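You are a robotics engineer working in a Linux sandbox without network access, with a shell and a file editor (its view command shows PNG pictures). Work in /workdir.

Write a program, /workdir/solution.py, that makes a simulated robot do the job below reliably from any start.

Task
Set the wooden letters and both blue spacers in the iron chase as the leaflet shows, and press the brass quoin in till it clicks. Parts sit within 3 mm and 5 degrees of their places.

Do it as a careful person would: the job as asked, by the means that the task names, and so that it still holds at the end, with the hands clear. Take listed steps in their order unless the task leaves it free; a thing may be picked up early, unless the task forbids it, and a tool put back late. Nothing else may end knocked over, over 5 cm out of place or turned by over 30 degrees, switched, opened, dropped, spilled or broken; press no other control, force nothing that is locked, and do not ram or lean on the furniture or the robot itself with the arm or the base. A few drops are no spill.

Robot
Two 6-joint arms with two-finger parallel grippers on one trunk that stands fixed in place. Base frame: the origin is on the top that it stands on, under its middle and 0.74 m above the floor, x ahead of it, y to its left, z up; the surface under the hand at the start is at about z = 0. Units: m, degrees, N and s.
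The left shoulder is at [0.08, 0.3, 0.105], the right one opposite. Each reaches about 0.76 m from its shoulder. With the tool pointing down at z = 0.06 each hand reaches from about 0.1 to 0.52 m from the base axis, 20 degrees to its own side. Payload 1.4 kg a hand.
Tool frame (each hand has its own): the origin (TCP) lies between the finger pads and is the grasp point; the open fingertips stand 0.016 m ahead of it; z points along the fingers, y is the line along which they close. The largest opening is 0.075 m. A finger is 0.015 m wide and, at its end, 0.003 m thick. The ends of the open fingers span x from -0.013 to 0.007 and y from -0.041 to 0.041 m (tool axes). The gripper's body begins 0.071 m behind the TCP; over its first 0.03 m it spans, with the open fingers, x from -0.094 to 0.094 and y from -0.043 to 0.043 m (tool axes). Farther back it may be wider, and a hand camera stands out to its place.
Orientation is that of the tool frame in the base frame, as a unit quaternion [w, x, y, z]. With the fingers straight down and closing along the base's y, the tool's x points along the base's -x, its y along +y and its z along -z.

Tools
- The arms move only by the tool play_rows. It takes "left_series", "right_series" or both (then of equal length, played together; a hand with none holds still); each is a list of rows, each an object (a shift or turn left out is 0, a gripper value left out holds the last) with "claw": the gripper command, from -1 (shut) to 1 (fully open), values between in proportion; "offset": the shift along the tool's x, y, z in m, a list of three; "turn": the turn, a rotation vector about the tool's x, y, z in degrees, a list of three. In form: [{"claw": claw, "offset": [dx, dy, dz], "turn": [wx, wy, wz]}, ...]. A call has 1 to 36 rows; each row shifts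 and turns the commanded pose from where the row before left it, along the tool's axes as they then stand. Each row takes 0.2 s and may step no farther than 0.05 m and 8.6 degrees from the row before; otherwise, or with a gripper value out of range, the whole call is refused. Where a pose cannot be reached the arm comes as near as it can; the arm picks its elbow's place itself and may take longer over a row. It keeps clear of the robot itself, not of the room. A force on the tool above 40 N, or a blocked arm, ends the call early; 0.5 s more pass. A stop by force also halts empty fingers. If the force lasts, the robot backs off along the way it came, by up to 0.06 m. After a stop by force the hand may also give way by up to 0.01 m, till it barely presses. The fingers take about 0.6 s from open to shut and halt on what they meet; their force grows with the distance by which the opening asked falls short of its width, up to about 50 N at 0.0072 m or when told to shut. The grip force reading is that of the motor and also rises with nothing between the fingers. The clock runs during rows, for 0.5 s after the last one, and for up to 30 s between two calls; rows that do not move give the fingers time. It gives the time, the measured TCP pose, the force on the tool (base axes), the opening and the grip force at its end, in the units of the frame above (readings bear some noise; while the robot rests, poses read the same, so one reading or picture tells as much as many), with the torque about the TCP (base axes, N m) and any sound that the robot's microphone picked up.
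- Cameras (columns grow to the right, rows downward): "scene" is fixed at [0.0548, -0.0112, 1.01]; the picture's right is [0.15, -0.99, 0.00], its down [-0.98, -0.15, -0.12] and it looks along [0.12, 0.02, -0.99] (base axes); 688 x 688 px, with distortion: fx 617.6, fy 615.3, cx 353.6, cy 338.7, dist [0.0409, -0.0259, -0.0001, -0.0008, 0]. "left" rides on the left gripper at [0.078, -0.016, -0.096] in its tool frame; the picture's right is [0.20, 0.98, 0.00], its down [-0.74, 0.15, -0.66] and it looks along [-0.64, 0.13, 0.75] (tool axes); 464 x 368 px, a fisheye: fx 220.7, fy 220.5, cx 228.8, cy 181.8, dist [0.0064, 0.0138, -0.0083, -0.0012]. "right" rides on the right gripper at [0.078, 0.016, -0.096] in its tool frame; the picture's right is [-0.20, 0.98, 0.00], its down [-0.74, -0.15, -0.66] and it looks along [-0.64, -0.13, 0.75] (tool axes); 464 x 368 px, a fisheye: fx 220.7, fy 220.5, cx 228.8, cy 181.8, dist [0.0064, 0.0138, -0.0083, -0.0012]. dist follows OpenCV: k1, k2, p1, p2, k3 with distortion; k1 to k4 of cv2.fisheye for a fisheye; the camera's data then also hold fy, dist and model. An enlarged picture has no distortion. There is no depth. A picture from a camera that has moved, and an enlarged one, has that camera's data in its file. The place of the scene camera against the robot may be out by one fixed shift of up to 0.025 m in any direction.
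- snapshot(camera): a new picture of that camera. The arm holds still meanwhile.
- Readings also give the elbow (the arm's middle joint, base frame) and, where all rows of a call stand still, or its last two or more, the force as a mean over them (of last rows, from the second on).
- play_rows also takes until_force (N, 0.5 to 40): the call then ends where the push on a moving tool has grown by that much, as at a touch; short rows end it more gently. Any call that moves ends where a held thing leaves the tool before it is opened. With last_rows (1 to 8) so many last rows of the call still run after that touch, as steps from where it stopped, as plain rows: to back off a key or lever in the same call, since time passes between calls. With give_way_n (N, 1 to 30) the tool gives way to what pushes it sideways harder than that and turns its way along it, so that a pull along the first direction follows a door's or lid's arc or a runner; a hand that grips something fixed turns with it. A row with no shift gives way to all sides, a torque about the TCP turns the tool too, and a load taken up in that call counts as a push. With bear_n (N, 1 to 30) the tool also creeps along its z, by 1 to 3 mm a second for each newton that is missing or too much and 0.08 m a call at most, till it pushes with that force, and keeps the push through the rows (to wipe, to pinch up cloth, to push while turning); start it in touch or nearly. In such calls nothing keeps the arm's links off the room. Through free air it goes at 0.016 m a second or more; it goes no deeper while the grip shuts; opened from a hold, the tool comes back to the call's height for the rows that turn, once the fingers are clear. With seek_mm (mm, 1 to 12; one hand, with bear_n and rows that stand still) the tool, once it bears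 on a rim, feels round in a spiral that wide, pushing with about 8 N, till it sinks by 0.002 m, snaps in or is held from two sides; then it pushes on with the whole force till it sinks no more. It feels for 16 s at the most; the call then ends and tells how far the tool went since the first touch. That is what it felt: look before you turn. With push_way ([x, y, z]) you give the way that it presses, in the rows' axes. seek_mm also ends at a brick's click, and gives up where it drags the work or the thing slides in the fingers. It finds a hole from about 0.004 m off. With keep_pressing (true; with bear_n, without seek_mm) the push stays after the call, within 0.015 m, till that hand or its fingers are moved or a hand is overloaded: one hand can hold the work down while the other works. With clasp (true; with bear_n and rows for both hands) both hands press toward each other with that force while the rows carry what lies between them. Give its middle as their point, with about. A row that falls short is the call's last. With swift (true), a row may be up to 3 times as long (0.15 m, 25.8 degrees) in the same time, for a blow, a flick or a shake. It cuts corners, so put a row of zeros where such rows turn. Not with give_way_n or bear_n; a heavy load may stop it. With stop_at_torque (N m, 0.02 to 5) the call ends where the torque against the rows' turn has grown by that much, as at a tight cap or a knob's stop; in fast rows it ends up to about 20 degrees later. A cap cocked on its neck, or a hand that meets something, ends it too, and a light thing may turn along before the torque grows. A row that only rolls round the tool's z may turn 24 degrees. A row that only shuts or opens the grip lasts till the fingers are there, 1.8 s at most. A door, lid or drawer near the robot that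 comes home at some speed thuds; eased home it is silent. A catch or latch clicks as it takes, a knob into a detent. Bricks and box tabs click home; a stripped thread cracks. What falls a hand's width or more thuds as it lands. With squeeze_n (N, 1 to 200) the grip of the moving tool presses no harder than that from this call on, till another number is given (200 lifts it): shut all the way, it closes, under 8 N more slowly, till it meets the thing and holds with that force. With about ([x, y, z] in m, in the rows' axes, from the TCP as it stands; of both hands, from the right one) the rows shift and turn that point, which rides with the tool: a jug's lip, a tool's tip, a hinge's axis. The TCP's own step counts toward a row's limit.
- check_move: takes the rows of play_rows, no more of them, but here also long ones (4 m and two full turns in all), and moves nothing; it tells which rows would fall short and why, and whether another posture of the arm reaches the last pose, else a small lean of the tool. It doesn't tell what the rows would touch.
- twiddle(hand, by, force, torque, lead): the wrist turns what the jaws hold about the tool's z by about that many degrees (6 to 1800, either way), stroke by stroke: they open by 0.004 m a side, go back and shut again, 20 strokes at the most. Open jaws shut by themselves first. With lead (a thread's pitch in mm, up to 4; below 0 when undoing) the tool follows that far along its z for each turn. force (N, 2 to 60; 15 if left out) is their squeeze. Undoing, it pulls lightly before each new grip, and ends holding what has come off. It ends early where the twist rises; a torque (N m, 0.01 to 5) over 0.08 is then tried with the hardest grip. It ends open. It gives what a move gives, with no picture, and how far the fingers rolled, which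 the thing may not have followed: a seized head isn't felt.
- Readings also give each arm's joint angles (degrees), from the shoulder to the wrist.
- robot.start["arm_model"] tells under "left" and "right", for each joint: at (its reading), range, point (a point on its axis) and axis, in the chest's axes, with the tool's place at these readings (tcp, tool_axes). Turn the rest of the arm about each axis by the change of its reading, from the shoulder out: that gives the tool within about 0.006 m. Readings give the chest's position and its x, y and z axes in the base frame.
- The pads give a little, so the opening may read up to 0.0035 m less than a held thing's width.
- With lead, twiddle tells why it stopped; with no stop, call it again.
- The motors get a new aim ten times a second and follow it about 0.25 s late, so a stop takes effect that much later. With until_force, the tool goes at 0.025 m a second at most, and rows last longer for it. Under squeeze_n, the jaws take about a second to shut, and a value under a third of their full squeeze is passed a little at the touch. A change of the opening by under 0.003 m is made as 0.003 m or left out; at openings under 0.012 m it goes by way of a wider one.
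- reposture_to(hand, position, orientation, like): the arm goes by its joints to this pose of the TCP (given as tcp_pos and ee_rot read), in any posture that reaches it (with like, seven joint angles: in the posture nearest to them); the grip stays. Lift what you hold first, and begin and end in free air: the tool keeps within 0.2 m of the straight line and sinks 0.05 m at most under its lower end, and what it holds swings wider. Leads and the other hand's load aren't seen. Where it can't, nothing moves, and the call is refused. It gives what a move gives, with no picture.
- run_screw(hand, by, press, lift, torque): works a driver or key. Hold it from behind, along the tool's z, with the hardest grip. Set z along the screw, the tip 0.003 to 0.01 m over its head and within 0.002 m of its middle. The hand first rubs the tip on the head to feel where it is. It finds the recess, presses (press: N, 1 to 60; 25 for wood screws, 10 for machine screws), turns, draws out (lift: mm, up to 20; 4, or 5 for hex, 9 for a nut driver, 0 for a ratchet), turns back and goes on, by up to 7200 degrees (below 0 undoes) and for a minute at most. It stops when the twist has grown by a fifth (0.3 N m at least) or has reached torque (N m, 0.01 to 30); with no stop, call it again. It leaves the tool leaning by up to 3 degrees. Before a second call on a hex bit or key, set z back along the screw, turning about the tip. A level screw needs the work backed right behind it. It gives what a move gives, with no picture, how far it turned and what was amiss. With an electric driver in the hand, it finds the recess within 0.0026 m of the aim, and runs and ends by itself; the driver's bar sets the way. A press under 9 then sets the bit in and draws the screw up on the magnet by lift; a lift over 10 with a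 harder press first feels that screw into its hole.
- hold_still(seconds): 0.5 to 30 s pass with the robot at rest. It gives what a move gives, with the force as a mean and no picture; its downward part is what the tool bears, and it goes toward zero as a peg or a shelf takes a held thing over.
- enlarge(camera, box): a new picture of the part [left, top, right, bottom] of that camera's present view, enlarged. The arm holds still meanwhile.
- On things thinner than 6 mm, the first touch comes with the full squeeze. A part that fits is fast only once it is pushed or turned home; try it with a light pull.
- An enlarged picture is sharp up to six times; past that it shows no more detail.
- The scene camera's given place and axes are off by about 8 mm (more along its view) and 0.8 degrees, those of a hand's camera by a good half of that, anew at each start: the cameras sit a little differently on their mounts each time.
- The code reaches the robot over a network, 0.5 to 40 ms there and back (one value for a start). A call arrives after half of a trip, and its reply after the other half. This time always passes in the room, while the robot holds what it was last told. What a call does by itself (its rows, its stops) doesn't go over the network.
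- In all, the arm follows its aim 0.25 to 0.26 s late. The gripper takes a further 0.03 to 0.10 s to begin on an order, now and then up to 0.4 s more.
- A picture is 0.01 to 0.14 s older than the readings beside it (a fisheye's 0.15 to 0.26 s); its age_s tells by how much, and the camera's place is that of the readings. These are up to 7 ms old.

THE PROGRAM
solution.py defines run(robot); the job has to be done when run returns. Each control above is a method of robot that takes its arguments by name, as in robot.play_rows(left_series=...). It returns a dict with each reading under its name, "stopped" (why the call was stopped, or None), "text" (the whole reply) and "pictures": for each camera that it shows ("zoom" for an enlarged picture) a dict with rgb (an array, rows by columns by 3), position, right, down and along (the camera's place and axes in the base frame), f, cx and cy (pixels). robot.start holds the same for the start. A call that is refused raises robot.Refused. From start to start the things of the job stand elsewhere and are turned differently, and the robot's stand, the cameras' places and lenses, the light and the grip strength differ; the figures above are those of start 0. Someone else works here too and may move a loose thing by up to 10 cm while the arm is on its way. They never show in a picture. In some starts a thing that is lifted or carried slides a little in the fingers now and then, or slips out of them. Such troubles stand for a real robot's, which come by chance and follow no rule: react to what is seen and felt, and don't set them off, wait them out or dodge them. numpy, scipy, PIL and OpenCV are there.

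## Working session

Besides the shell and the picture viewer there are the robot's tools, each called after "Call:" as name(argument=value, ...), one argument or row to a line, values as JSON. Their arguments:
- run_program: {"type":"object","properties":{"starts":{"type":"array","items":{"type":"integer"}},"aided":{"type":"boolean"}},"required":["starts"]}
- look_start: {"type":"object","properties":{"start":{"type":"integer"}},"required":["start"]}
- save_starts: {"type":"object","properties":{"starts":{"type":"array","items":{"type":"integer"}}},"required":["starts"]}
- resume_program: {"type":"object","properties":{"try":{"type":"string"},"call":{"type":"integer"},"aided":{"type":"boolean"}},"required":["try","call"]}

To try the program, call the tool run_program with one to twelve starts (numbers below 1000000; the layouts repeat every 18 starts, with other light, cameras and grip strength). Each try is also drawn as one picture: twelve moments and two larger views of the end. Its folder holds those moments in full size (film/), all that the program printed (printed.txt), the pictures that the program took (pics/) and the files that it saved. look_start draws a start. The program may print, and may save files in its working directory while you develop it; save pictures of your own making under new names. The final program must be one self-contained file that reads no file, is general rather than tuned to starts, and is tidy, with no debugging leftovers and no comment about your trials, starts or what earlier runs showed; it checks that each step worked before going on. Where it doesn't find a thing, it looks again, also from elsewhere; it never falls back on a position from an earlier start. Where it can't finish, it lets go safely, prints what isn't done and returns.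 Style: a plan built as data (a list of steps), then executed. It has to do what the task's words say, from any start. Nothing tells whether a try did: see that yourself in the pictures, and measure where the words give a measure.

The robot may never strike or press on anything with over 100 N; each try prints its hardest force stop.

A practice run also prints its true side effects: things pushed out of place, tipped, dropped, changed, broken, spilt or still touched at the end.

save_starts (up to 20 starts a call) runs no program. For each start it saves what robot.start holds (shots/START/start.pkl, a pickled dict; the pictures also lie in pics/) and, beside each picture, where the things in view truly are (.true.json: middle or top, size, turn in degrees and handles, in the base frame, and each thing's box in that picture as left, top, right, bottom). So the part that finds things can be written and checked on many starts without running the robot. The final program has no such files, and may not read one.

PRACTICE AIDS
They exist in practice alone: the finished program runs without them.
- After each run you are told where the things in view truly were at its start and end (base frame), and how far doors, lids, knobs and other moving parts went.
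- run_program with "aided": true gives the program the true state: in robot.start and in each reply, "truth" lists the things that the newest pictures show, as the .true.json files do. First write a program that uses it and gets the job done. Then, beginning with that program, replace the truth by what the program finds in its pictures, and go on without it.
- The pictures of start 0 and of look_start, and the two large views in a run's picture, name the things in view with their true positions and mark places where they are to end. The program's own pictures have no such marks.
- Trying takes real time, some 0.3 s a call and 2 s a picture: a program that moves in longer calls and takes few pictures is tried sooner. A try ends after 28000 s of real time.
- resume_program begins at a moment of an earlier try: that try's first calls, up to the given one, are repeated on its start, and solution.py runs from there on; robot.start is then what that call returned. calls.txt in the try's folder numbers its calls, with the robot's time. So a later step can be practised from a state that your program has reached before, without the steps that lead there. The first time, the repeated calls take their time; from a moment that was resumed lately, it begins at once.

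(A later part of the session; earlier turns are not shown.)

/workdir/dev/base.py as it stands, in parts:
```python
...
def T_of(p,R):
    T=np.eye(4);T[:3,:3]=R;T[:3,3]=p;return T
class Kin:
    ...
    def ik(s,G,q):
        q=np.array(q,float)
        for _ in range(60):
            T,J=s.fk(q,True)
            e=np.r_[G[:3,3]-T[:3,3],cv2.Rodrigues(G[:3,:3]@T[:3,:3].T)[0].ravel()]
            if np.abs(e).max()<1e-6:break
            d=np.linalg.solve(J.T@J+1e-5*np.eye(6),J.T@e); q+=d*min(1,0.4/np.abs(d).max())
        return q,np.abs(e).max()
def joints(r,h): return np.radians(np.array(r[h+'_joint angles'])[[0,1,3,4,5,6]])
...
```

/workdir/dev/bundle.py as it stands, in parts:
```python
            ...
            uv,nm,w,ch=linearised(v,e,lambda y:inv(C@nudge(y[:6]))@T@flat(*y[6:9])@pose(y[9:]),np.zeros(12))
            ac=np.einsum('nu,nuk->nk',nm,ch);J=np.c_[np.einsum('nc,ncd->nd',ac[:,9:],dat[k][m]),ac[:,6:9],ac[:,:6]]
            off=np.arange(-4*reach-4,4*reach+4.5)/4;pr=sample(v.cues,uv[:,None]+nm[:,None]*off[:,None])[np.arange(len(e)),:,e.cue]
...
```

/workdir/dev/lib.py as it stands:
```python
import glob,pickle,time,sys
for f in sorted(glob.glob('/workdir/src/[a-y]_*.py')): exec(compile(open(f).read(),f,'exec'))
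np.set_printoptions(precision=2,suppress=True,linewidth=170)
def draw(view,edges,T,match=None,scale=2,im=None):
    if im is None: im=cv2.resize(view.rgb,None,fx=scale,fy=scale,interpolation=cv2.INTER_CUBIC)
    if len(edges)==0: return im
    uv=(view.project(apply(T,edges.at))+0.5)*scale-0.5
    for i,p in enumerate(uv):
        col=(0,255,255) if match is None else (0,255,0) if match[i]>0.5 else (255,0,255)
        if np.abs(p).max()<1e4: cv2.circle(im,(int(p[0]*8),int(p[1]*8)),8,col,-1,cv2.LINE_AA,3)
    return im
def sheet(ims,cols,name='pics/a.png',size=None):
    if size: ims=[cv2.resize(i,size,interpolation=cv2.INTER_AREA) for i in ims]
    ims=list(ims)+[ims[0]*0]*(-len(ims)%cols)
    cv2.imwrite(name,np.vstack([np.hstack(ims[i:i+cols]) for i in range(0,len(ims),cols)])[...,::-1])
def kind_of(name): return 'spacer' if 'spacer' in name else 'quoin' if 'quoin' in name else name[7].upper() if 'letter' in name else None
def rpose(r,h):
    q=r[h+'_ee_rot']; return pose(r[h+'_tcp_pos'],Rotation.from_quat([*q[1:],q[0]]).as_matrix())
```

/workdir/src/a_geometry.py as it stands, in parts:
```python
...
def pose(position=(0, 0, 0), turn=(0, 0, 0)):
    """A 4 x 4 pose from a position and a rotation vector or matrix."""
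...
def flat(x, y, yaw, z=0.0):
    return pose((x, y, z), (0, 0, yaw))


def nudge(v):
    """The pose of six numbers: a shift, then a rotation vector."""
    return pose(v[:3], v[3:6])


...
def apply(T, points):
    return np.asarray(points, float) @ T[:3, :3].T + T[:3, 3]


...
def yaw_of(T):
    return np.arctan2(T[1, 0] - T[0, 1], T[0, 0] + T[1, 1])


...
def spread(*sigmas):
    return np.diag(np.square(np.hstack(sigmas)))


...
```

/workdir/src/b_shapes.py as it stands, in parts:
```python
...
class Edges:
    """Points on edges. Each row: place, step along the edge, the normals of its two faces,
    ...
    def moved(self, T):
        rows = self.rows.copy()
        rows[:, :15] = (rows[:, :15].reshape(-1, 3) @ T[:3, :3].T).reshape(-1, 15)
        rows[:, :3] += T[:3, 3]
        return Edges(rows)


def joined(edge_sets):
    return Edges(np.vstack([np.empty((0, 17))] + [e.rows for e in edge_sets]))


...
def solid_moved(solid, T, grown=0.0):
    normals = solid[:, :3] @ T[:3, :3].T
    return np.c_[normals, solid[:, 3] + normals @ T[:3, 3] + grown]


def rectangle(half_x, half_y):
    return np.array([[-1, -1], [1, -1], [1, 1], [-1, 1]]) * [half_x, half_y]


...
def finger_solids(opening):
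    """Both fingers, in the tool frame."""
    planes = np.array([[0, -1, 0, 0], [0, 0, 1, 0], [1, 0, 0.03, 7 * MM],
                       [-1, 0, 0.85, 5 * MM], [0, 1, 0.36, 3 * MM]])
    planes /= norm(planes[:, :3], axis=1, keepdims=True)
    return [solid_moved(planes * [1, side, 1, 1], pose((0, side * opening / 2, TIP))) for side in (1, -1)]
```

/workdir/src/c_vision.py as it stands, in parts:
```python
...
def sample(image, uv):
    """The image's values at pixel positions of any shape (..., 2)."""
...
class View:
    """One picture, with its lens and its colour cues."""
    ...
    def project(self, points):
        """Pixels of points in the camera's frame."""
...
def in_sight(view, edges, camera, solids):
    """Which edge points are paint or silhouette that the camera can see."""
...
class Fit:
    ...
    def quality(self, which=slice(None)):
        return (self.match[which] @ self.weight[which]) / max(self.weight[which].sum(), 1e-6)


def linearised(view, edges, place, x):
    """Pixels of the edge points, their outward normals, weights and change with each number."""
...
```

```bash
cd /workdir && cat > dev/t5.py <<'E'
exec(open('dev/lib.py').read())
from scipy.optimize import least_squares
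out={}
for run in('009_start6','009_start13','009_start15'):
    log=pickle.load(open(f'runs/{run}/log.pkl','rb'));things=[];obs=[]
    for t,r in log:
        if t[0]=='block':
            v=View(r['pictures']['zoom']);C=v.given
            k=kind_of(t[1]['name']);T=flat(*t[1]['centre'][:2],t[1]['yaw']*DEG)
            S=SHAPES[k];e=S.edges[in_sight(v,S.edges,inv(T)@C,S.solids)]
            F=fit(v,e,lambda x:inv(C)@T@flat(*x),spread(12*MM,12*MM,2*DEG))
            obs.append((k,T,T@flat(*F.x),C,v,F.quality()))
    C0=pose(obs[0][3][:3,3])
    def corr(c): return pose(c[:3])@C0@pose(turn=c[3:])@inv(C0)
    def res(c):
        o=[]
        for k,T,Tm,C,v,q in obs:
            p=apply(corr(c),Tm[:3,3]+[0,0,0.022]);eye=C[:3,3]+c[:3];p=eye+(p-eye)*(0.022-eye[2])/(p-eye)[2];o+=list((p-T[:3,3])[:2]/0.0004)
        return np.r_[o,c[:3]/0.015,c[3:]/0.014]
    s=least_squares(res,np.zeros(6));c=s.x;print(run,c[:3]*1000,c[3:]/DEG,np.abs(s.fun[:-6]).max()*0.4)
    for k,T,Tm,C,v,q in obs:
        C=corr(c)@C;S=SHAPES[k];e=S.edges[in_sight(v,S.edges,inv(T)@C,S.solids)]
        F=fit(v,e,lambda x:inv(C)@T@flat(*x),spread(2*MM,2*MM,2*DEG));things.append((k,T@flat(*F.x)));print(k,F.x*[1000,1000,57.3],round(F.quality(),2),end='; ')
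    r=[r for t,r in log if t=='chase'][0];v=View(r['pictures']['zoom']);C=corr(c)@v.given
    d=C[:3,2];p=C[:3,3]+d*(0.01-C[2,3])/d[2]
    d=C[:3,:3]@np.r_[(v.size/2-v.centre)/v.f,1];p=C[:3,3]+d*(0.01-C[2,3])/d[2]
    best=None
    for a in(-100,-90,-80):
        T=flat(p[0],p[1],a*DEG);S=SHAPES['chase'];e=S.edges[in_sight(v,S.edges,inv(T)@C,S.solids)]
        F=fit(v,e,lambda x:inv(C)@T@flat(*x),spread(8*MM,8*MM,4*DEG))
        if best is None or F.quality()>best[0]:best=(F.quality(),T@flat(*F.x))
    T=best[1];F=fit(v,e,lambda x:inv(C)@T@flat(*x[:3],x[3]),spread(2*MM,2*MM,1*DEG,10*MM),np.zeros(4))
    print('\nchase',best[0],T[:3,3],yaw_of(T)/DEG,F.x*1000);things.append(('chase',T))
    data=[]
    for t,r in log:
        if t=='move':last=r
        if t=='snap':
            h=last['hand'];v=View(list(r['pictures'].values())[0]);tool=rpose(last,h);C=v.given
            for it in range(2):
                solids=[solid_moved(s,T) for k,T in things for s in SHAPES[k].solids]+[solid_moved(s,C@inv(v.given)@tool,6*MM) for s in finger_solids(0.023)]
                E=joined(SHAPES[k].edges.moved(T) for k,T in things);E=E[norm(E.at-C[:3,3],axis=1)<0.33];e=E[in_sight(v,E,C,solids)]
                e=e[v.project(apply(inv(C),e.at))[:,1]<255]
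                F=fit(v,e,lambda x:inv(C@nudge(x)),spread([8*MM]*3,[3*DEG]*3),None if it==0 else np.zeros(6))
                C=C@nudge(F.x)
            g=gap(v.given,C)
            print(h,g[:3]*1000,g[3:]/DEG,round(F.quality(),2),len(e),np.sqrt(np.diag(F.cov))*np.r_[[1000]*3,[57.3]*3])
            data.append(dict(h=h,r={k:x for k,x in last.items() if k not in('pictures','truth')},C=C,given=v.given,cov=F.cov,q=F.quality(),n=len(e)))
    out[run]=dict(start={k:x for k,x in log[0][1].items() if k!='pictures'},things=things,data=data,c=c)
pickle.dump(out,open('dev/d9.pkl','wb'))
E
python3 dev/t5.py > /tmp/o.txt; head -68 /tmp/o.txt; grep -A2 009_ /tmp/o.txt | cut -c1-250; rm dev/data.pkl dev/bundle.pkl
```

```text
009_start6 [  2.51  -2.37 -21.55] [-0.68 -0.54 -0.12] 0.6298930785852419
spacer [-0.22  0.34  0.43] 0.82; E [ 0.16  0.34 -0.01] 0.79; L [ 0.12  0.1  -0.15] 0.78; I [ 0.04 -0.52  0.03] 0.82; G [ 0.04 -0.29 -0.59] 0.84; A [ 0.25 -0.05  0.07] 0.71; R [ 0.17 -0.62  0.08] 0.88; F [-0.23  0.2  -0.01] 0.79; spacer [-0.36  0.17 -0.27] 0.68; quoin [ 0.16 -0.12  0.38] 0.82; 
chase 0.8192502492949603 [0.28 0.03 0.  ] -89.97114115366124 [-0.    0.14 -0.02 -0.64]
left [-3.48 -1.46  6.66] [-0.84  0.11 -0.41] 0.78 472 [0.91 1.42 0.82 0.48 0.27 0.18]
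left [-4.41  9.8   0.82] [-1.28 -1.17 -0.41] 0.74 790 [0.59 0.71 0.35 0.2  0.13 0.07]
left [-4.69  9.43  1.56] [-0.99 -1.11 -0.54] 0.75 753 [0.52 0.65 0.33 0.19 0.12 0.07]
left [-6.3   1.11  4.59] [ 0.01 -0.42 -0.21] 0.71 949 [0.58 0.54 0.23 0.16 0.12 0.07]
left [-4.06  8.92  0.99] [-0.88 -1.12 -0.4 ] 0.78 746 [0.48 0.65 0.28 0.2  0.12 0.06]
left [-3.27  9.04  1.06] [-0.74 -1.13 -0.2 ] 0.78 714 [0.44 0.59 0.25 0.18 0.11 0.05]
left [-7.09 -3.51  3.75] [ 0.48 -0.63 -0.3 ] 0.79 796 [0.48 0.41 0.28 0.13 0.11 0.08]
left [-4.42  5.63  3.88] [-0.23 -1.03 -0.42] 0.88 630 [0.42 0.86 0.48 0.26 0.11 0.12]
left [-5.13  6.48  3.93] [-0.49 -1.07 -0.34] 0.87 606 [0.35 0.65 0.37 0.21 0.1  0.11]
left [-5.42  7.09  2.55] [-0.42 -0.7  -0.63] 0.81 441 [1.55 1.72 0.38 0.44 0.32 0.09]
left [-2.71  6.21  4.62] [ 0.04  0.   -0.59] 0.82 427 [1.9  2.93 0.41 0.74 0.39 0.1 ]
left [-3.71  6.78  4.54] [ 0.04 -0.13 -0.55] 0.82 429 [1.77 2.69 0.37 0.7  0.37 0.09]
left [-1.39  6.49  2.87] [-1.07 -1.05 -0.44] 0.75 604 [0.8  0.53 0.43 0.19 0.18 0.15]
left [-3.05  6.99  4.05] [-0.46 -1.42 -0.38] 0.82 602 [0.57 0.96 0.37 0.28 0.14 0.11]
left [-2.42  6.95  4.72] [-0.33 -1.16 -0.37] 0.85 618 [0.56 0.88 0.38 0.27 0.14 0.11]
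left [-7.56  4.64  2.84] [-1.24 -0.58 -1.18] 0.67 372 [1.4  1.44 1.17 0.3  0.37 0.17]
left [-6.52  3.21  1.75] [ 0.15 -0.77 -0.19] 0.76 1215 [0.35 0.44 0.15 0.14 0.07 0.04]
left [-5.66  4.6   2.65] [ 0.2  -0.72 -0.22] 0.75 1211 [0.33 0.42 0.14 0.13 0.06 0.04]
left [-7.47  0.33  0.7 ] [ 0.6  -0.9  -0.11] 0.76 1009 [0.34 0.72 0.17 0.21 0.08 0.05]
left [-6.76  3.22  3.59] [ 0.12 -0.4  -0.22] 0.72 951 [0.34 0.5  0.18 0.14 0.07 0.05]
left [-6.23  3.55  3.37] [ 0.14 -0.59 -0.13] 0.74 946 [0.32 0.45 0.17 0.14 0.07 0.04]
left [-6.39  0.86  5.27] [-0.1  -0.44 -0.25] 0.7 703 [0.53 0.63 0.26 0.2  0.12 0.08]
left [-6.5   3.5   6.82] [-0.89  0.08 -0.63] 0.67 389 [1.24 1.45 1.97 0.33 0.4  0.17]
left [-7.7  -0.73  9.36] [ 0.01  0.37 -0.24] 0.56 332 [2.93 1.96 3.45 0.41 0.81 0.2 ]
left [-4.69  6.6   1.66] [-0.54 -1.19  0.04] 0.87 668 [0.51 0.68 0.28 0.19 0.12 0.06]
left [3.01 4.15 1.03] [-0.73 -0.31 -0.36] 0.82 833 [0.48 0.61 0.5  0.19 0.13 0.09]
left [2.82 4.84 1.13] [-0.58 -0.34 -0.36] 0.81 804 [0.47 0.57 0.47 0.19 0.13 0.09]
left [-3.59 -1.95  4.94] [ 0.13  0.6  -0.35] 0.69 520 [0.71 1.12 0.6  0.36 0.16 0.11]
left [-6.43  3.4   4.48] [-0.21 -0.48 -0.44] 0.77 724 [0.38 1.31 0.28 0.39 0.09 0.05]
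left [-4.24  4.19  5.68] [-0.01  0.18 -0.21] 0.74 730 [0.35 1.27 0.25 0.39 0.09 0.05]
right [ 6.27 -7.32 -4.85] [-0.62  1.49 -2.03] 0.81 1064 [0.23 0.6  0.15 0.17 0.05 0.04]
right [ 5.45 -6.88 -3.59] [ 0.4   1.27 -2.47] 0.89 847 [0.29 0.71 0.32 0.28 0.07 0.06]
right [ 5.38 -7.51 -3.3 ] [ 0.26  1.38 -2.43] 0.9 822 [0.25 0.57 0.24 0.24 0.07 0.05]
right [ 3.72 -5.76 -6.59] [-0.07  1.75 -2.32] 0.9 664 [0.38 0.88 0.24 0.26 0.1  0.07]
right [ 4.47 -8.32 -4.96] [-0.27  1.22 -1.93] 0.84 935 [0.27 0.54 0.17 0.16 0.06 0.05]
right [ 5.98 -9.74 -5.23] [-0.35  1.15 -2.3 ] 0.83 893 [0.24 0.46 0.15 0.15 0.06 0.05]
right [ 1.8  -6.44 -8.95] [-1.77  1.52 -2.36] 0.88 991 [0.35 0.35 0.21 0.12 0.08 0.05]
right [ 5.2  -5.15 -3.98] [ 0.58  1.69 -2.16] 0.93 689 [0.6  0.76 0.43 0.24 0.15 0.14]
right [ 4.95 -4.67 -3.91] [ 0.56  2.08 -2.02] 0.93 668 [0.6  0.67 0.45 0.24 0.16 0.15]
right [ 5.21 -7.54 -5.38] [-0.19  1.01 -2.07] 0.87 808 [0.45 0.7  0.19 0.2  0.11 0.05]
right [ 1.06 -2.6  -7.46] [-1.04  1.98 -2.09] 0.9 681 [0.33 0.38 0.21 0.13 0.09 0.06]
right [ 0.94 -2.71 -7.11] [-1.04  2.07 -2.04] 0.94 647 [0.3  0.37 0.21 0.13 0.09 0.06]
right [ 7.58 -7.08 -4.59] [-0.35  1.7  -2.15] 0.85 759 [0.41 0.63 0.22 0.18 0.1  0.06]
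right [ 8.31 -6.29 -2.84] [ 0.53  2.43 -2.56] 0.94 519 [0.93 0.75 0.98 0.31 0.25 0.22]
right [ 5.24 -6.09 -2.95] [ 0.17  1.67 -2.49] 0.93 512 [0.86 0.85 0.82 0.35 0.24 0.2 ]
right [ 5.46 -7.83 -4.16] [ 0.2   1.31 -2.25] 0.91 911 [0.35 0.41 0.21 0.14 0.09 0.04]
right [ 3.84 -8.33 -4.79] [ 0.44  0.84 -1.93] 0.78 605 [0.57 0.66 0.47 0.2  0.17 0.07]
right [ 2.85 -6.93 -4.13] [-0.    0.75 -2.14] 0.75 563 [0.51 0.67 0.4  0.21 0.15 0.07]
right [ 2.61 -1.2  -5.04] [-0.56  1.93 -2.24] 0.97 239 [2.28 1.79 0.7  0.56 0.64 0.47]
right [ 4.69 -7.61 -2.99] [ 1.06  1.35 -1.92] 0.89 866 [0.4  0.84 0.28 0.27 0.11 0.07]
right [ 4.48 -7.4  -2.71] [ 0.98  1.46 -1.93] 0.86 837 [0.36 0.75 0.25 0.25 0.1  0.06]
right [ 5.03 -8.36 -5.2 ] [-0.22  1.12 -2.02] 0.84 1081 [0.32 0.41 0.16 0.13 0.07 0.05]
right [ 2.85 -5.92 -7.14] [-1.09  1.63 -2.48] 0.85 554 [0.52 0.62 0.48 0.21 0.17 0.12]
right [ 4.12 -6.54 -6.16] [-1.05  1.96 -2.28] 0.86 514 [0.57 0.56 0.52 0.19 0.19 0.14]
right [ 3.41 -4.6  -5.57] [-0.13  1.95 -2.36] 0.9 675 [0.44 0.56 0.32 0.18 0.12 0.07]
right [ 0.93 -8.79 -4.97] [ 0.09  0.46 -1.78] 0.82 874 [0.44 0.49 0.23 0.15 0.11 0.08]
right [ 0.83 -9.2  -4.89] [ 0.09  0.58 -1.75] 0.81 857 [0.39 0.44 0.21 0.15 0.1  0.07]
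right [ 5.82 -6.82 -6.77] [-0.87  1.11 -2.06] 0.84 616 [0.52 0.71 0.31 0.19 0.11 0.08]
right [ 1.03 -3.43 -8.61] [-1.47  2.07 -1.95] 0.93 737 [0.46 0.56 0.28 0.19 0.11 0.08]
right [ 1.4  -3.77 -8.73] [-1.39  2.23 -1.96] 0.92 700 [0.4  0.52 0.24 0.19 0.11 0.08]
009_start13 [  3.85  -1.31 -17.4 ] [-0.63  0.07 -0.46] 0.6085126481680248
spacer [-0.03  0.07  0.48] 0.68; E [-0.21 -0.14 -0.38] 0.87; L [-0.08 -0.14 -0.02] 0.79; I [ 0.44 -0.03  0.06] 0.68; G [ 0.31 -0.09  0.23] 0.99; A [ 0.15  0.36 -0.47] 0.91; R [-0.07 -0.02  0.27] 0.87; F [ 0.26 -0.16 -0.  ] 0.93; spacer [-0.17  0.09  0.01] 0.68; quoin [0.4  0.72 0.07] 0.81; 
chase 0.8556205914196316 [0.28 0.13 0.  ] -90.01063793370868 [ 0.02 -0.03 -0.02  0.15]
left [-0.76  0.89 -6.67] [ 1.54 -1.78  1.05] 0.87 735 [0.28 0.45 0.23 0.16 0.08 0.06]
left [-1.14 -4.3  -6.29] [-0.99 -1.38  0.92] 0.73 912 [0.56 0.54 0.46 0.17 0.14 0.07]
009_start6 [  2.51  -2.37 -21.55] [-0.68 -0.54 -0.12] 0.6298930785852419
spacer [-0.22  0.34  0.43] 0.82; E [ 0.16  0.34 -0.01] 0.79; L [ 0.12  0.1  -0.15] 0.78; I [ 0.04 -0.52  0.03] 0.82; G [ 0.04 -0.29 -0.59] 0.84; A [ 0.25 -0.05  0.07] 0.71; R [ 0.17 -0.62  0.08] 0.88; F [-0.23  0.2  -0.01] 0.79; spacer [-0.36  0.17 -
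chase 0.8192502492949603 [0.28 0.03 0.  ] -89.97114115366124 [-0.    0.14 -0.02 -0.64]
--
009_start13 [  3.85  -1.31 -17.4 ] [-0.63  0.07 -0.46] 0.6085126481680248
spacer [-0.03  0.07  0.48] 0.68; E [-0.21 -0.14 -0.38] 0.87; L [-0.08 -0.14 -0.02] 0.79; I [ 0.44 -0.03  0.06] 0.68; G [ 0.31 -0.09  0.23] 0.99; A [ 0.15  0.36 -0.47] 0.91; R [-0.07 -0.02  0.27] 0.87; F [ 0.26 -0.16 -0.  ] 0.93; spacer [-0.17  0.09  
chase 0.8556205914196316 [0.28 0.13 0.  ] -90.01063793370868 [ 0.02 -0.03 -0.02  0.15]
--
009_start15 [-1.81  9.84 -5.57] [ 0.09 -0.85 -0.43] 0.5020077843353454
spacer [ 0.   -0.25  0.35] 0.89; E [ 0.04  0.45 -0.33] 0.82; L [ 0.09 -0.41 -0.15] 0.91; I [-0.27 -0.3  -0.44] 0.82; G [-0.03  0.08 -0.04] 0.9; A [-0.02  0.21 -0.36] 0.97; R [ 0.16 -0.47  0.49] 1.0; F [ 0.32 -0.23  0.43] 0.83; spacer [ 0.16 -0.23 -0.
chase 0.7863879065263063 [0.28 0.03 0.  ] -89.98929828715215 [ 0.03  0.16  0.04 -0.76]
```

```bash
cd /workdir && cat > dev/t6.py <<'E'
exec(open('dev/lib.py').read())
sys.path.insert(0,'dev');import base
from scipy.optimize import least_squares
D=pickle.load(open('dev/d9.pkl','rb'))
def axes(K,q):
    T=np.eye(4);P=[];A=[]
    for i in range(6):
        P.append(T[:3,:3]@K.pt[i]+T[:3,3]);A.append(T[:3,:3]@K.ax[i])
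        R=cv2.Rodrigues(K.ax[i]*(q[i]-K.at[i]))[0];T=T@base.T_of(K.pt[i]-R@K.pt[i],R)
    return np.array(P),np.array(A),T@K.T0
sets=[]
for run,d in D.items():
    for h in('left','right'):
        K=base.Kin(d['start'],h);rows=[]
        for x in d['data']:
            if x['h']!=h or x['q']<0.6:continue
            q=base.joints(x['r'],h);tool=rpose(x['r'],h);qc,_=K.ik(x['r']['cmd'],q);P,A,T=axes(K,q)
            C=x['given'];Rc=C[:3,:3]
            e=gap(C,x['C']);e=np.r_[Rc.T@e[:3],Rc.T@e[3:]]
            J=np.vstack([Rc.T@np.cross(A,C[:3,3]-P).T,Rc.T@A.T])
            B=np.zeros((6,6));B[:3,:3]=Rc.T;B[3:,3:]=Rc.T;B[:3,3:]=Rc.T@np.cross(np.eye(3),C[:3,3]-P[0]).T
            g=np.array([0,0,-9.81]);masses=[(1.0,(P[1]+P[2])/2,1),(1.0,(P[2]+P[3])/2,2),(0.4,P[4],3),(0.9,apply(T,[0,0,-0.11]),5)]
            tau=np.array([sum(m*np.cross(c-P[j],g)@A[j] for m,c,k in masses if k>=j) for j in range(6)])
            rows.append(dict(e=e,J=J,B=B,tau=tau,q=q,dq=(qc-q)/np.radians([0.45,1.25,1,0.55,0.62,0.65]),cov=x['cov'],tool=inv(C)@tool,C=C))
        sets.append((run,h,rows))
pickle.dump(sets,open('dev/sets.pkl','wb'))
def solve(feats,label,show=False,floor=(0.2*MM,0.05*DEG)):
    tot=0;n=0;R=[]
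    for run,h,rows in sets:
        A=[];b=[]
        for r in rows:
            M=np.hstack([f(r)*s for f,s in feats]);L=np.linalg.cholesky(np.linalg.inv(r['cov']+spread([floor[0]]*3,[floor[1]]*3))).T
            A.append(L@M);b.append(L@r['e']);r['M']=M
        A=np.vstack(A);b=np.hstack(b);x=np.linalg.solve(A.T@A+np.eye(A.shape[1]),A.T@b);res=b-A@x
        ev=res@res+x@x+np.linalg.slogdet(A.T@A+np.eye(A.shape[1]))[1];tot+=ev;n+=len(b)
        for r in rows:
            d=r['e']-r['M']@x;p=apply(r['tool'],[0,0,0.016]);R.append(np.r_[r['C'][:3,:3]@(d[:3]+np.cross(d[3:],p))*1000,r['C'][:3,:3]@d[3:]/DEG])
        if show:
            i=0;o=[]
            for f,s in feats:
                k=f(rows[0]).shape[1];v=x[i:i+k]*s;i+=k;o.append(str(v/np.where(np.isin(f,[fb,fm])&(np.arange(k)<3),MM,DEG)))
            print(run,h,round(res@res/len(b),2),*o,sep='\n   ')
    print(label,round(tot),n,np.median(np.abs(R),0)*1.48)
fb=lambda r:r['B'];fm=lambda r:np.eye(6);fj=lambda r:r['J'];ft=lambda r:r['J']*r['tau'];fd=lambda r:r['J']*np.clip(r['dq'],-1,1);fs=lambda r:r['J']*np.sign(r['tau'])*(np.abs(r['tau'])>0.05)
fg=lambda r:r['J']*(r['q']-np.radians([30,25,85,70,90,0]))
Bs=(fb,np.r_[[3*MM]*3,[0.3*DEG]*3]);M=(fm,np.r_[[5*MM]*3,[0.6*DEG]*3]);Jo=(fj,1*DEG)
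if __name__=='__main__':
    solve([Bs,M],'base mount');solve([Bs,M,Jo],'+off');solve([Bs,M,Jo,(ft,0.3*DEG)],'+sag');solve([Bs,M,Jo,(fd,0.3*DEG)],'+back');solve([Bs,M,Jo,(fg,0.5*DEG)],'+gain')
    solve([Bs,M,Jo,(ft,0.3*DEG),(fd,0.3*DEG),(fg,0.5*DEG)],'all')
    solve([Bs,M,Jo,(ft,0.3*DEG),(fd,0.3*DEG)],'sag back',True)
E
python3 dev/t6.py
```

```text
base mount 21095 1074 [1.13 1.19 1.18 0.35 0.4  0.21]
+off 4638 1074 [0.73 0.88 0.54 0.23 0.29 0.2 ]
+sag 4527 1074 [0.69 0.9  0.56 0.21 0.28 0.2 ]
+back 2599 1074 [0.36 0.43 0.45 0.23 0.28 0.12]
+gain 4502 1074 [0.71 0.96 0.58 0.2  0.27 0.19]
all 2501 1074 [0.3  0.39 0.43 0.2  0.25 0.09]
009_start6
   left
   1.71
   [-0.47  0.9  -1.54 -0.12 -1.18  0.03]
   [ 0.3  -2.55 -5.71 -0.44  0.38  0.43]
   [-0.31 -0.26  0.5  -0.23 -0.8  -0.55]
   [ 0.    0.09 -0.06 -0.01 -0.01 -0.05]
   [-0.22 -0.07 -0.03 -0.1  -0.05 -0.04]
009_start6
   right
   1.1
   [ 7.27 -4.48 -2.57 -0.08 -0.9  -0.02]
   [-3.93 -0.22  5.14 -0.05  0.12  0.88]
   [-0.19 -0.05  0.45  1.2  -1.19  1.4 ]
   [0.   0.06 0.   0.09 0.18 0.07]
   [-0.21 -0.08 -0.03 -0.09 -0.21 -0.08]
009_start13
   left
   1.47
   [-4.18 -0.6  -1.65  0.21 -0.45 -0.  ]
   [ 1.22 -0.66  3.86 -0.61  0.17 -0.28]
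   [ 0.04 -0.09 -0.04 -1.    0.68  0.65]
   [ 0.    0.05 -0.02  0.04  0.22 -0.02]
   [-0.23 -0.06 -0.02 -0.05 -0.02 -0.09]
009_start13
   right
   1.16
   [ 3.15 -2.79 -2.   -0.31 -0.54  0.02]
   [ 4.92  0.91 -0.77 -0.13 -0.21  0.37]
   [ 0.19 -0.34  0.54 -0.11  0.51  1.77]
   [ 0.    0.06  0.04 -0.17 -0.04  0.  ]
   [-0.25 -0.09 -0.02 -0.07 -0.07 -0.01]
009_start15
   left
   1.26
   [14.04  0.35 -1.77  0.32 -0.49  0.03]
   [-0.42  1.41 -1.75 -0.05 -0.05  0.88]
   [-0.34 -0.14  0.5   3.18 -1.53 -1.96]
   [ 0.    0.05 -0.07  0.33  0.07  0.02]
   [-0.25 -0.11 -0.02 -0.11 -0.02 -0.07]
009_start15
   right
   1.4
   [-3.66  0.12  1.35 -0.15 -0.56  0.01]
   [ 0.18  3.07 -2.98 -0.36 -0.06  0.05]
   [ 0.1   0.    0.93 -1.68  0.01  0.17]
   [ 0.    0.05 -0.09  0.11  0.02  0.04]
   [-0.26 -0.03 -0.01 -0.03 -0.19 -0.1 ]
sag back 2470 1074 [0.31 0.41 0.44 0.21 0.26 0.12]
```

```bash
cd /workdir && cat > dev/t7.py <<'E'
exec(open('dev/lib.py').read())
ims=[]
for run in('009_start6','009_start15'):
    log=pickle.load(open(f'runs/{run}/log.pkl','rb'))
    for t,r in log:
        if t=='own':
            v=View(r['pictures']['zoom']);h=r['hand'];w=r['r'][h+'_width'];tool=rpose(r['r'],h)
            P=np.array([[x,s*(w/2+y),z] for s in(1,-1) for x,y,z in[(0.007,0,0.016),(-0.005,0,0.016),(0.007,0.003,0.016),(0.007,0,-0.009),(0.007,0.008,-0.009)]])
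            im=v.rgb.copy()
            for p in v.project(apply(inv(v.given)@tool,P)):cv2.circle(im,(int(p[0]),int(p[1])),2,(255,0,0),-1)
            ims.append((255*(im/255.)**0.6).astype(np.uint8));print(w,v.f,v.centre)
sheet(ims[:9],3)
E
python3 dev/t7.py
```

```text
0.075 [428.1 428.1] [223.1 183.8]
0.049 [428.1 428.1] [223.1 183.8]
0.023 [428.1 428.1] [223.1 183.8]
0.075 [428.1 428.1] [223.1 183.8]
0.049 [428.1 428.1] [223.1 183.8]
0.023 [428.1 428.1] [223.1 183.8]
0.075 [428.1 428.1] [223.1 183.8]
0.049 [428.1 428.1] [223.1 183.8]
0.023 [428.1 428.1] [223.1 183.8]
0.075 [428.1 428.1] [223.1 183.8]
0.049 [428.1 428.1] [223.1 183.8]
0.023 [428.1 428.1] [223.1 183.8]
```

View /workdir/pics/a.png

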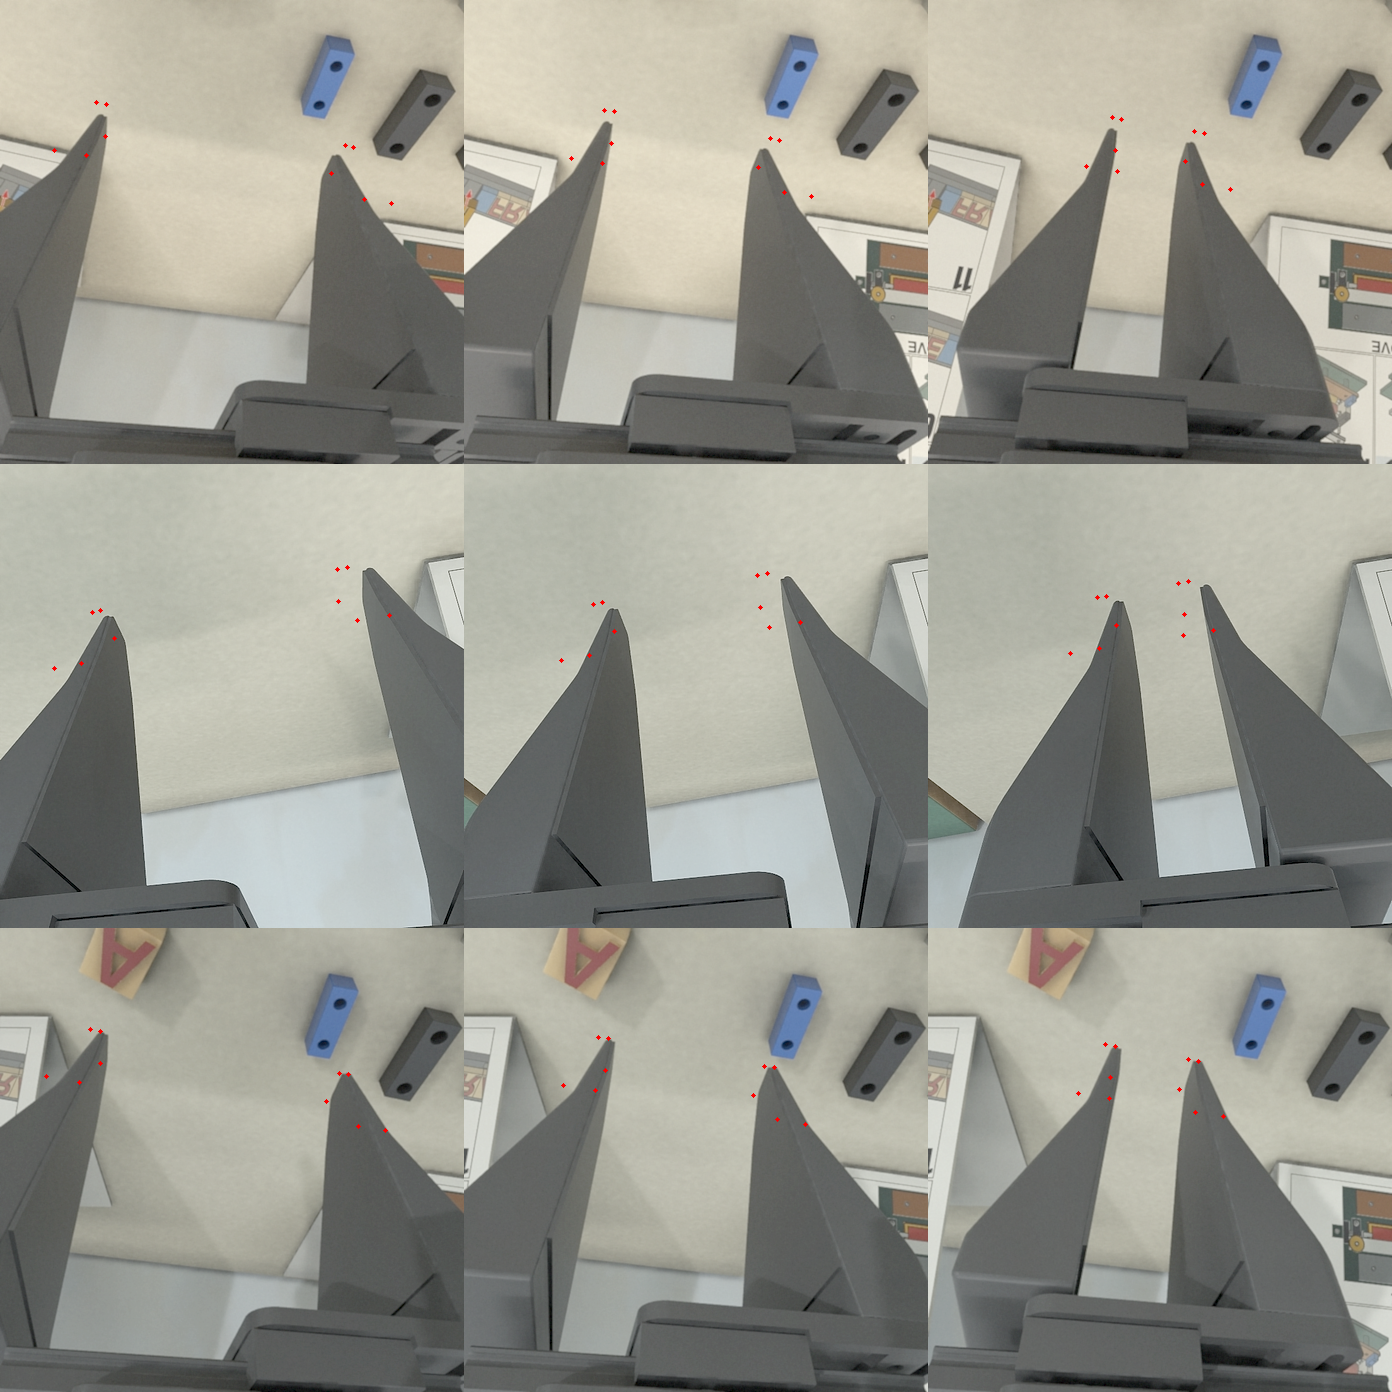

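```bash
cd /workdir && cat > dev/t8.py <<'E'
exec(open('dev/lib.py').read())
from scipy.optimize import least_squares
from scipy.ndimage import map_coordinates
V=[];groups=[]
for run in('009_start6','009_start13','009_start15'):
    log=pickle.load(open(f'runs/{run}/log.pkl','rb'))
    for t,r in log:
        if t=='own':
            v=View(r['pictures']['zoom']);h=r['hand'];w=r['r'][h+'_width'];tool=rpose(r['r'],h)
            if (run,h) not in groups:groups.append((run,h))
            V.append((v,inv(tool)@v.given,w,len(groups)-1))
def loft(rings,look,pitch):
    sets=[];rings=np.array(rings,float);n=4
    mid=rings.mean(1)
    def normal(k,i):
        a,b=rings[k],rings[k+1];j=(i+1)%n;N=np.cross(b[j]-a[i],b[i]-a[j]);N/=norm(N);return N*np.sign(N@(a[i]-mid[k]))
    for k in range(len(rings)-1):
        for i in range(n):
            fa,fb=normal(k,i-1),normal(k,i);a,b=rings[k,i],rings[k+1,i];c=pitch[k];st=(b-a)/c
            sets.append(Edges([np.r_[a+(m+0.5)*st,st,fa,fb,fa+fb,look] for m in range(c)]))
    for i in range(n):
        a,b=rings[0,i],rings[0,(i+1)%n];fa=normal(0,i);fb=np.array([0,0,1.]);c=5;st=(b-a)/c
        sets.append(Edges([np.r_[a+(m+0.5)*st,st,fa,fb,fa+fb,look] for m in range(c)]))
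    return joined(sets)
P0=dict(xm0=-5,t0=2.5,d1=20,xp1=7,xm1=-14,t1=5,d2=48,xp2=7,xm2=-30,t2=18,y0=0,y2=0)
names=list(P0);p=np.array(list(P0.values()),float);p0=p.copy()
def fingers(p,w):
    P=dict(zip(names,p*MM));out=[]
    for s in(1,-1):
        rings=[[(xp,s*(w/2+y),TIP-d),(xp,s*(w/2+t),TIP-d),(xm,s*(w/2+t),TIP-d),(xm,s*(w/2+y),TIP-d)] for d,xp,xm,t,y in((0,7*MM,P['xm0'],P['t0'],P['y0']),(P['d1'],P['xp1'],P['xm1'],P['t1'],P['y0']+(P['y2']-P['y0'])*P['d1']/P['d2']),(P['d2'],P['xp2'],P['xm2'],P['t2'],P['y2']))]
        out.append(loft(rings,(LIGHT,-0.5),[20,20]))
    return joined(out)
X=np.zeros((len(groups),6));mc=spread([4*MM]*3,[0.7*DEG]*3)
for v,M,w,g in V:
    if w>0.07:
        e=fingers(p,w);e=e[in_sight(v,e,M,[])];F=fit(v,e,lambda x:inv(M@nudge(x)),mc);X[g]=F.x;print(F.x*np.r_[[1000]*3,[57.3]*3],F.quality())
N=len(p)+X.size
for reach in[20,15,12,8,6,4,3,2,2,2,2,2,2]:
    H=np.zeros((N,N));b=np.zeros(N);ims=[];rr=[]
    for v,M,w,g in V:
        E=fingers(p,w);C=M@nudge(X[g]);m=in_sight(v,E,C,[]);m&=v.project(apply(inv(C),E.at))[:,1]<360;e=E[m]
        uv,nm,wt,ch=linearised(v,e,lambda x:inv(M@nudge(x)),X[g]);ac=np.einsum('nu,nuk->nk',nm,ch)
        Jp=np.stack([((v.project(apply(inv(C),fingers(p+d,w).at[m]))-uv)*nm).sum(1)/0.01 for d in np.eye(len(p))*0.01],1)
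        off=np.arange(-4*reach-4,4*reach+4.5)/4;pr=sample(v.cues,uv[:,None]+nm[:,None]*off[:,None])[:,:,0]
        st=(pr[:,:-8]-pr[:,8:])/-0.5;off=off[4:-4];st=cv2.GaussianBlur(st,(5,1),1);k=st.argmax(1);r=off[k];ok=st.max(1)>0.4
        wt=wt*ok/(1+(r/(0.5*reach))**2)**2;J=np.c_[Jp,ac];idx=np.r_[np.arange(len(p)),len(p)+6*g+np.arange(6)]
        H[np.ix_(idx,idx)]+=(J.T*wt)@J;b[idx]+=(J.T*wt)@r;rr+=list(r[ok]);ims.append(draw(v,e,inv(C),ok&(np.abs(r)<0.8),1))
    pr=np.r_[np.full(len(p),1/5.**2),np.tile(1/np.diag(mc),len(groups))];pr[names.index('d2')]=1e4
    dx=np.linalg.solve(H+np.diag(pr),b-pr*np.r_[p-p0,X.ravel()]);p+=dx[:len(p)];X+=dx[len(p):].reshape(-1,6)
print(dict(zip(names,p.round(2).tolist())),np.median(np.abs(rr)));print(groups);print(X*np.r_[[1000]*3,[57.3]*3])
print(np.sqrt(np.diag(np.linalg.inv(H+np.diag(pr))))[:len(p)])
sheet(ims[:9],3)
E
python3 dev/t8.py
```

```text
[ 1.88 -3.47 -8.21 -0.32  0.12  0.35] 0.39078544780504176
[-5.64 -0.36  0.22 -0.2  -0.35 -0.02] 0.3446611890342126
[ 2.47 -0.22 -2.16 -0.95  0.05 -1.19] 0.3159802311645088
[ 1.94 -4.1   0.63 -0.75  0.2  -0.4 ] 0.425765484559069
[-1.39 -2.08 -3.09 -0.87 -0.1   0.6 ] 0.4451404631726763
[-0.13  2.76 -7.87 -0.94  0.27  0.83] 0.3406071075642225
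{'xm0': -4.71, 't0': 2.77, 'd1': 26.59, 'xp1': 6.93, 'xm1': -29.86, 't1': 7.52, 'd2': 48.0, 'xp2': 7.38, 'xm2': -47.09, 't2': 16.09, 'y0': -0.27, 'y2': 1.96} 0.25
[('009_start6', 'left'), ('009_start6', 'right'), ('009_start13', 'left'), ('009_start13', 'right'), ('009_start15', 'left'), ('009_start15', 'right')]
[[ 1.3  -2.66 -7.07 -0.11  0.31  0.07]
 [-7.09 -1.71  7.06  0.07  0.65  0.48]
 [ 2.91 -2.65  5.88 -0.42 -0.3  -0.23]
 [ 1.32 -2.44  1.82 -0.05  0.44 -0.35]
 [-1.96  0.52 -1.93  0.26  0.12  0.56]
 [ 0.08  0.77 -0.27 -0.17  0.32 -0.08]]
[0.2  0.05 0.24 0.17 0.31 0.06 0.01 0.27 0.5  0.14 0.04 0.04]
```

View /workdir/pics/a.png

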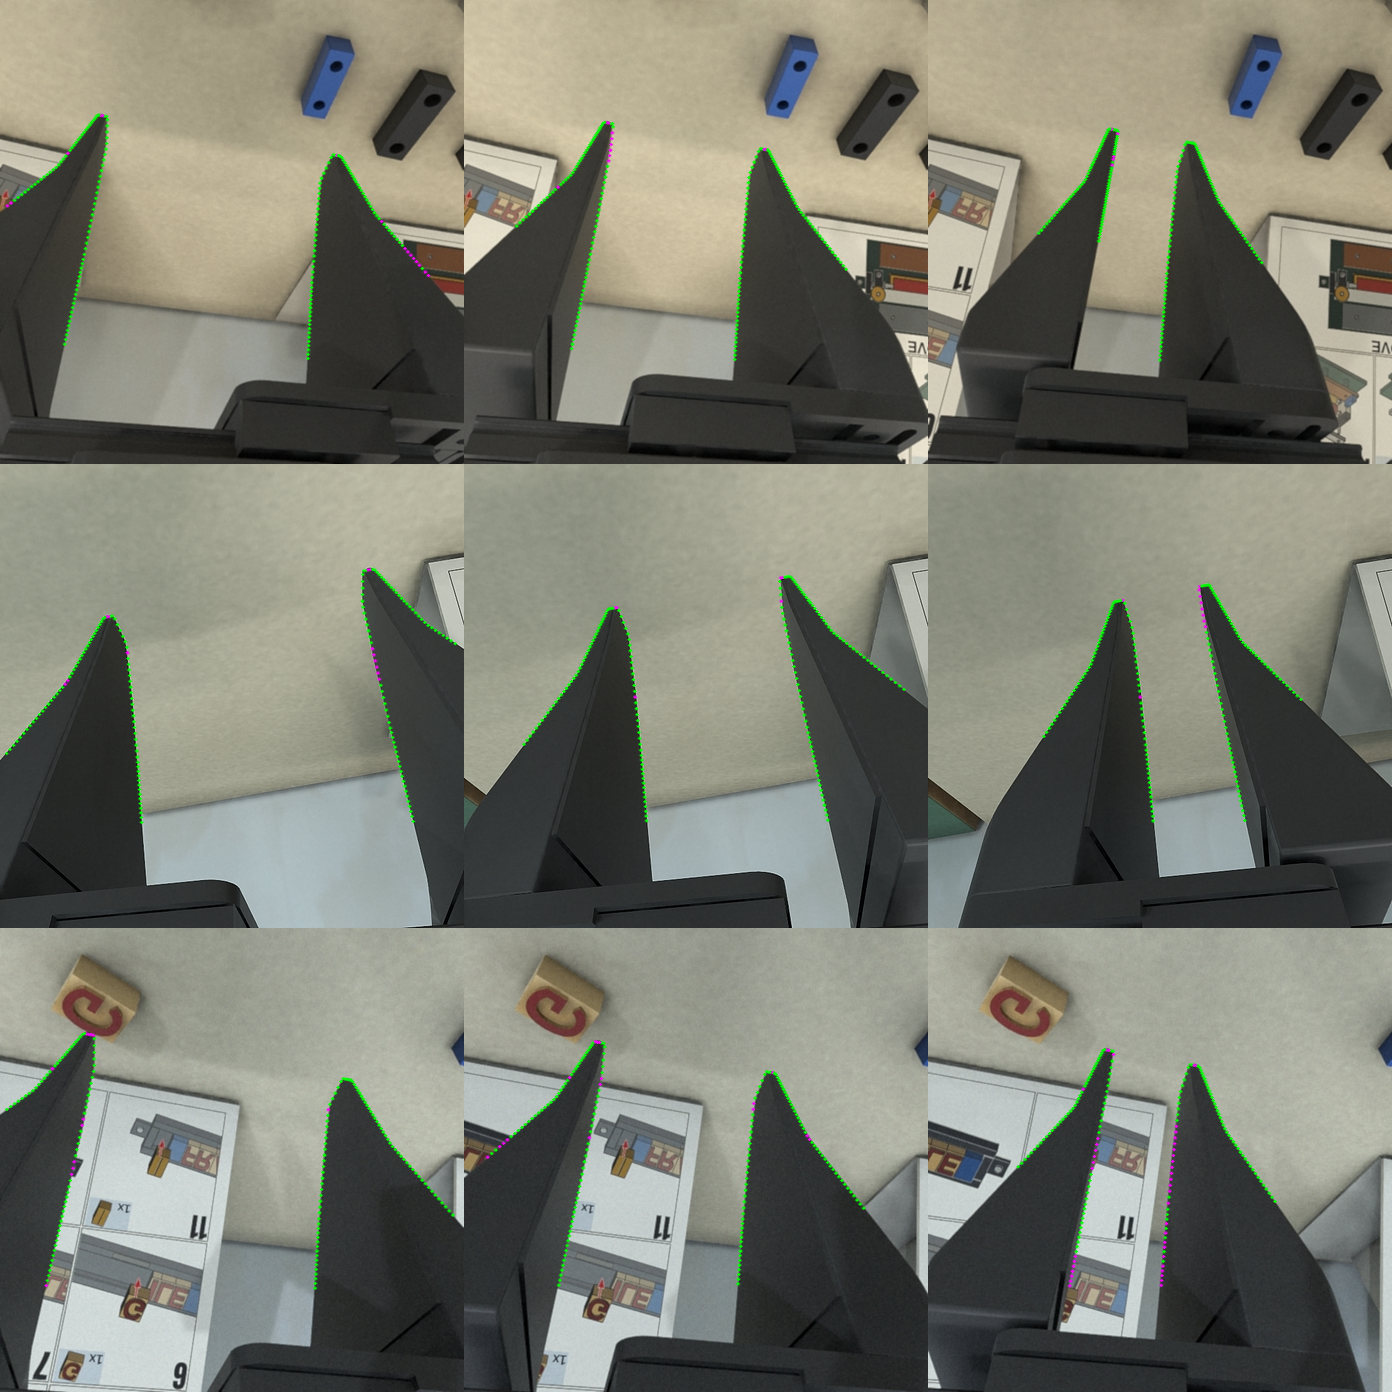

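```bash
cd /workdir && ls shots/0 shots/0/pics && python3 - <<'E'
exec(open('dev/lib.py').read())
import json
for n in range(18):
    ts={}
    for f in glob.glob(f'shots/{n}/pics/*.true.json'):
        j=json.load(open(f));j=j if isinstance(j,list) else j.get('things',j)
        for t in j: ts[(t['name'],tuple(t['centre']))]=t
    ts=list(ts.values())
    if n==0:
        for t in ts:
            if not kind_of(t['name']):print(t)
    def poly(t): return apply(flat(*t['centre'][:2],t.get('yaw',0)*DEG),np.c_[rectangle(t['size'][0]/2,t['size'][1]/2),np.zeros(4)])[:,:2]
    def dist(a,b):
        A=(poly(a)*1000).astype(np.float32);B=(poly(b)*1000).astype(np.float32)
        return min(min(-cv2.pointPolygonTest(A,tuple(map(float,p)),True) for p in B),min(-cv2.pointPolygonTest(B,tuple(map(float,p)),True) for p in A))
    P=[t for t in ts if kind_of(t['name'])];L=[t for t in ts if t['size'][2]>0.1];O=[t for t in ts if t not in P and t not in L]
    print(n,len(P),'pp',np.sort([dist(a,b) for i,a in enumerate(P) for b in P[:i]])[:3].round(),'po',np.sort([dist(a,b) for a in P for b in O]+[999])[:2].round(),'leaf',np.sort([min([dist(a,b) for b in L]+[999]) for a in P])[:3].round(),[(t['centre'][:2],t['yaw']) for t in L])
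ims=[cv2.imread(f'shots/{n}/pics/000_scene.png')[...,::-1] for n in(2,4,7,10,12,17)]
sheet(ims,3)
E
```

```text
shots/0:
pics
start.pkl

shots/0/pics:
000_left.json
000_left.png
000_left.true.json
000_right.json
000_right.png
000_right.true.json
000_scene.json
000_scene.png
000_scene.true.json
{'name': 'paper fence', 'centre': [0.427, 0.36, 0.008], 'size': [0.014, 0.044, 0.016], 'yaw': -90.0, 'tilt': 0, 'foot_top_z': [0.0, 0.016], 'box': [272, 118, 301, 161]}
{'name': 'thumb nut', 'centre': [0.342, 0.355, 0.008], 'size': [0.031, 0.031, 0.015], 'yaw': -90.0, 'tilt': 0, 'foot_top_z': [0.0, 0.015], 'box': [286, 45, 326, 83]}
{'name': 'bearing block', 'centre': [0.348, 0.42, 0.018], 'size': [0.018, 0.056, 0.036], 'yaw': -88.0, 'tilt': 0, 'foot_top_z': [0.0, 0.037], 'box': [333, 55, 397, 128]}
{'name': 'bearing cap', 'centre': [0.442, 0.42, 0.008], 'size': [0.018, 0.056, 0.016], 'yaw': -93.0, 'tilt': 0, 'foot_top_z': [0.0, 0.016], 'box': [309, 135, 347, 182]}
{'name': 'thumb nut', 'centre': [0.257, 0.355, 0.008], 'size': [0.031, 0.031, 0.015], 'yaw': -90.0, 'tilt': 0, 'foot_top_z': [0.0, 0.015], 'box': [301, -42, 356, 5]}
{'name': 'bearing block', 'centre': [0.256, 0.42, 0.018], 'size': [0.018, 0.056, 0.036], 'yaw': -92.0, 'tilt': 0, 'foot_top_z': [0.0, 0.037], 'box': [335, -46, 447, 64]}
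0 10 pp [25. 37. 62.] po [70. 74.] leaf [999 999 999] []
1 10 pp [24. 65. 77.] po [28. 34.] leaf [999 999 999] []
2 10 pp [20. 44. 56.] po [65. 75.] leaf [999 999 999] []
3 10 pp [51. 52. 55.] po [80. 90.] leaf [999 999 999] []
4 10 pp [50. 50. 50.] po [63. 67.] leaf [999 999 999] []
5 10 pp [17. 44. 48.] po [37. 40.] leaf [ 54. 117. 123.] [([0.583, 0.167], -84.0)]
6 10 pp [30. 32. 53.] po [42. 60.] leaf [999 999 999] []
7 10 pp [21. 22. 52.] po [47. 49.] leaf [999 999 999] []
8 10 pp [26. 51. 58.] po [29. 87.] leaf [999 999 999] []
9 10 pp [44. 45. 48.] po [ 93. 109.] leaf [999 999 999] []
10 10 pp [18. 31. 52.] po [66. 86.] leaf [999 999 999] []
11 10 pp [31. 37. 49.] po [48. 61.] leaf [999 999 999] []
12 10 pp [19. 51. 57.] po [30. 58.] leaf [63. 64. 87.] [([0.559, 0.119], -97.0)]
13 10 pp [17. 31. 49.] po [190. 200.] leaf [32. 46. 73.] [([0.613, 0.124], -92.0)]
14 10 pp [36. 44. 56.] po [62. 68.] leaf [999 999 999] []
15 10 pp [25. 35. 41.] po [84. 88.] leaf [999 999 999] []
16 10 pp [30. 48. 50.] po [28. 54.] leaf [999 999 999] []
17 10 pp [35. 36. 55.] po [44. 54.] leaf [999 999 999] []
```

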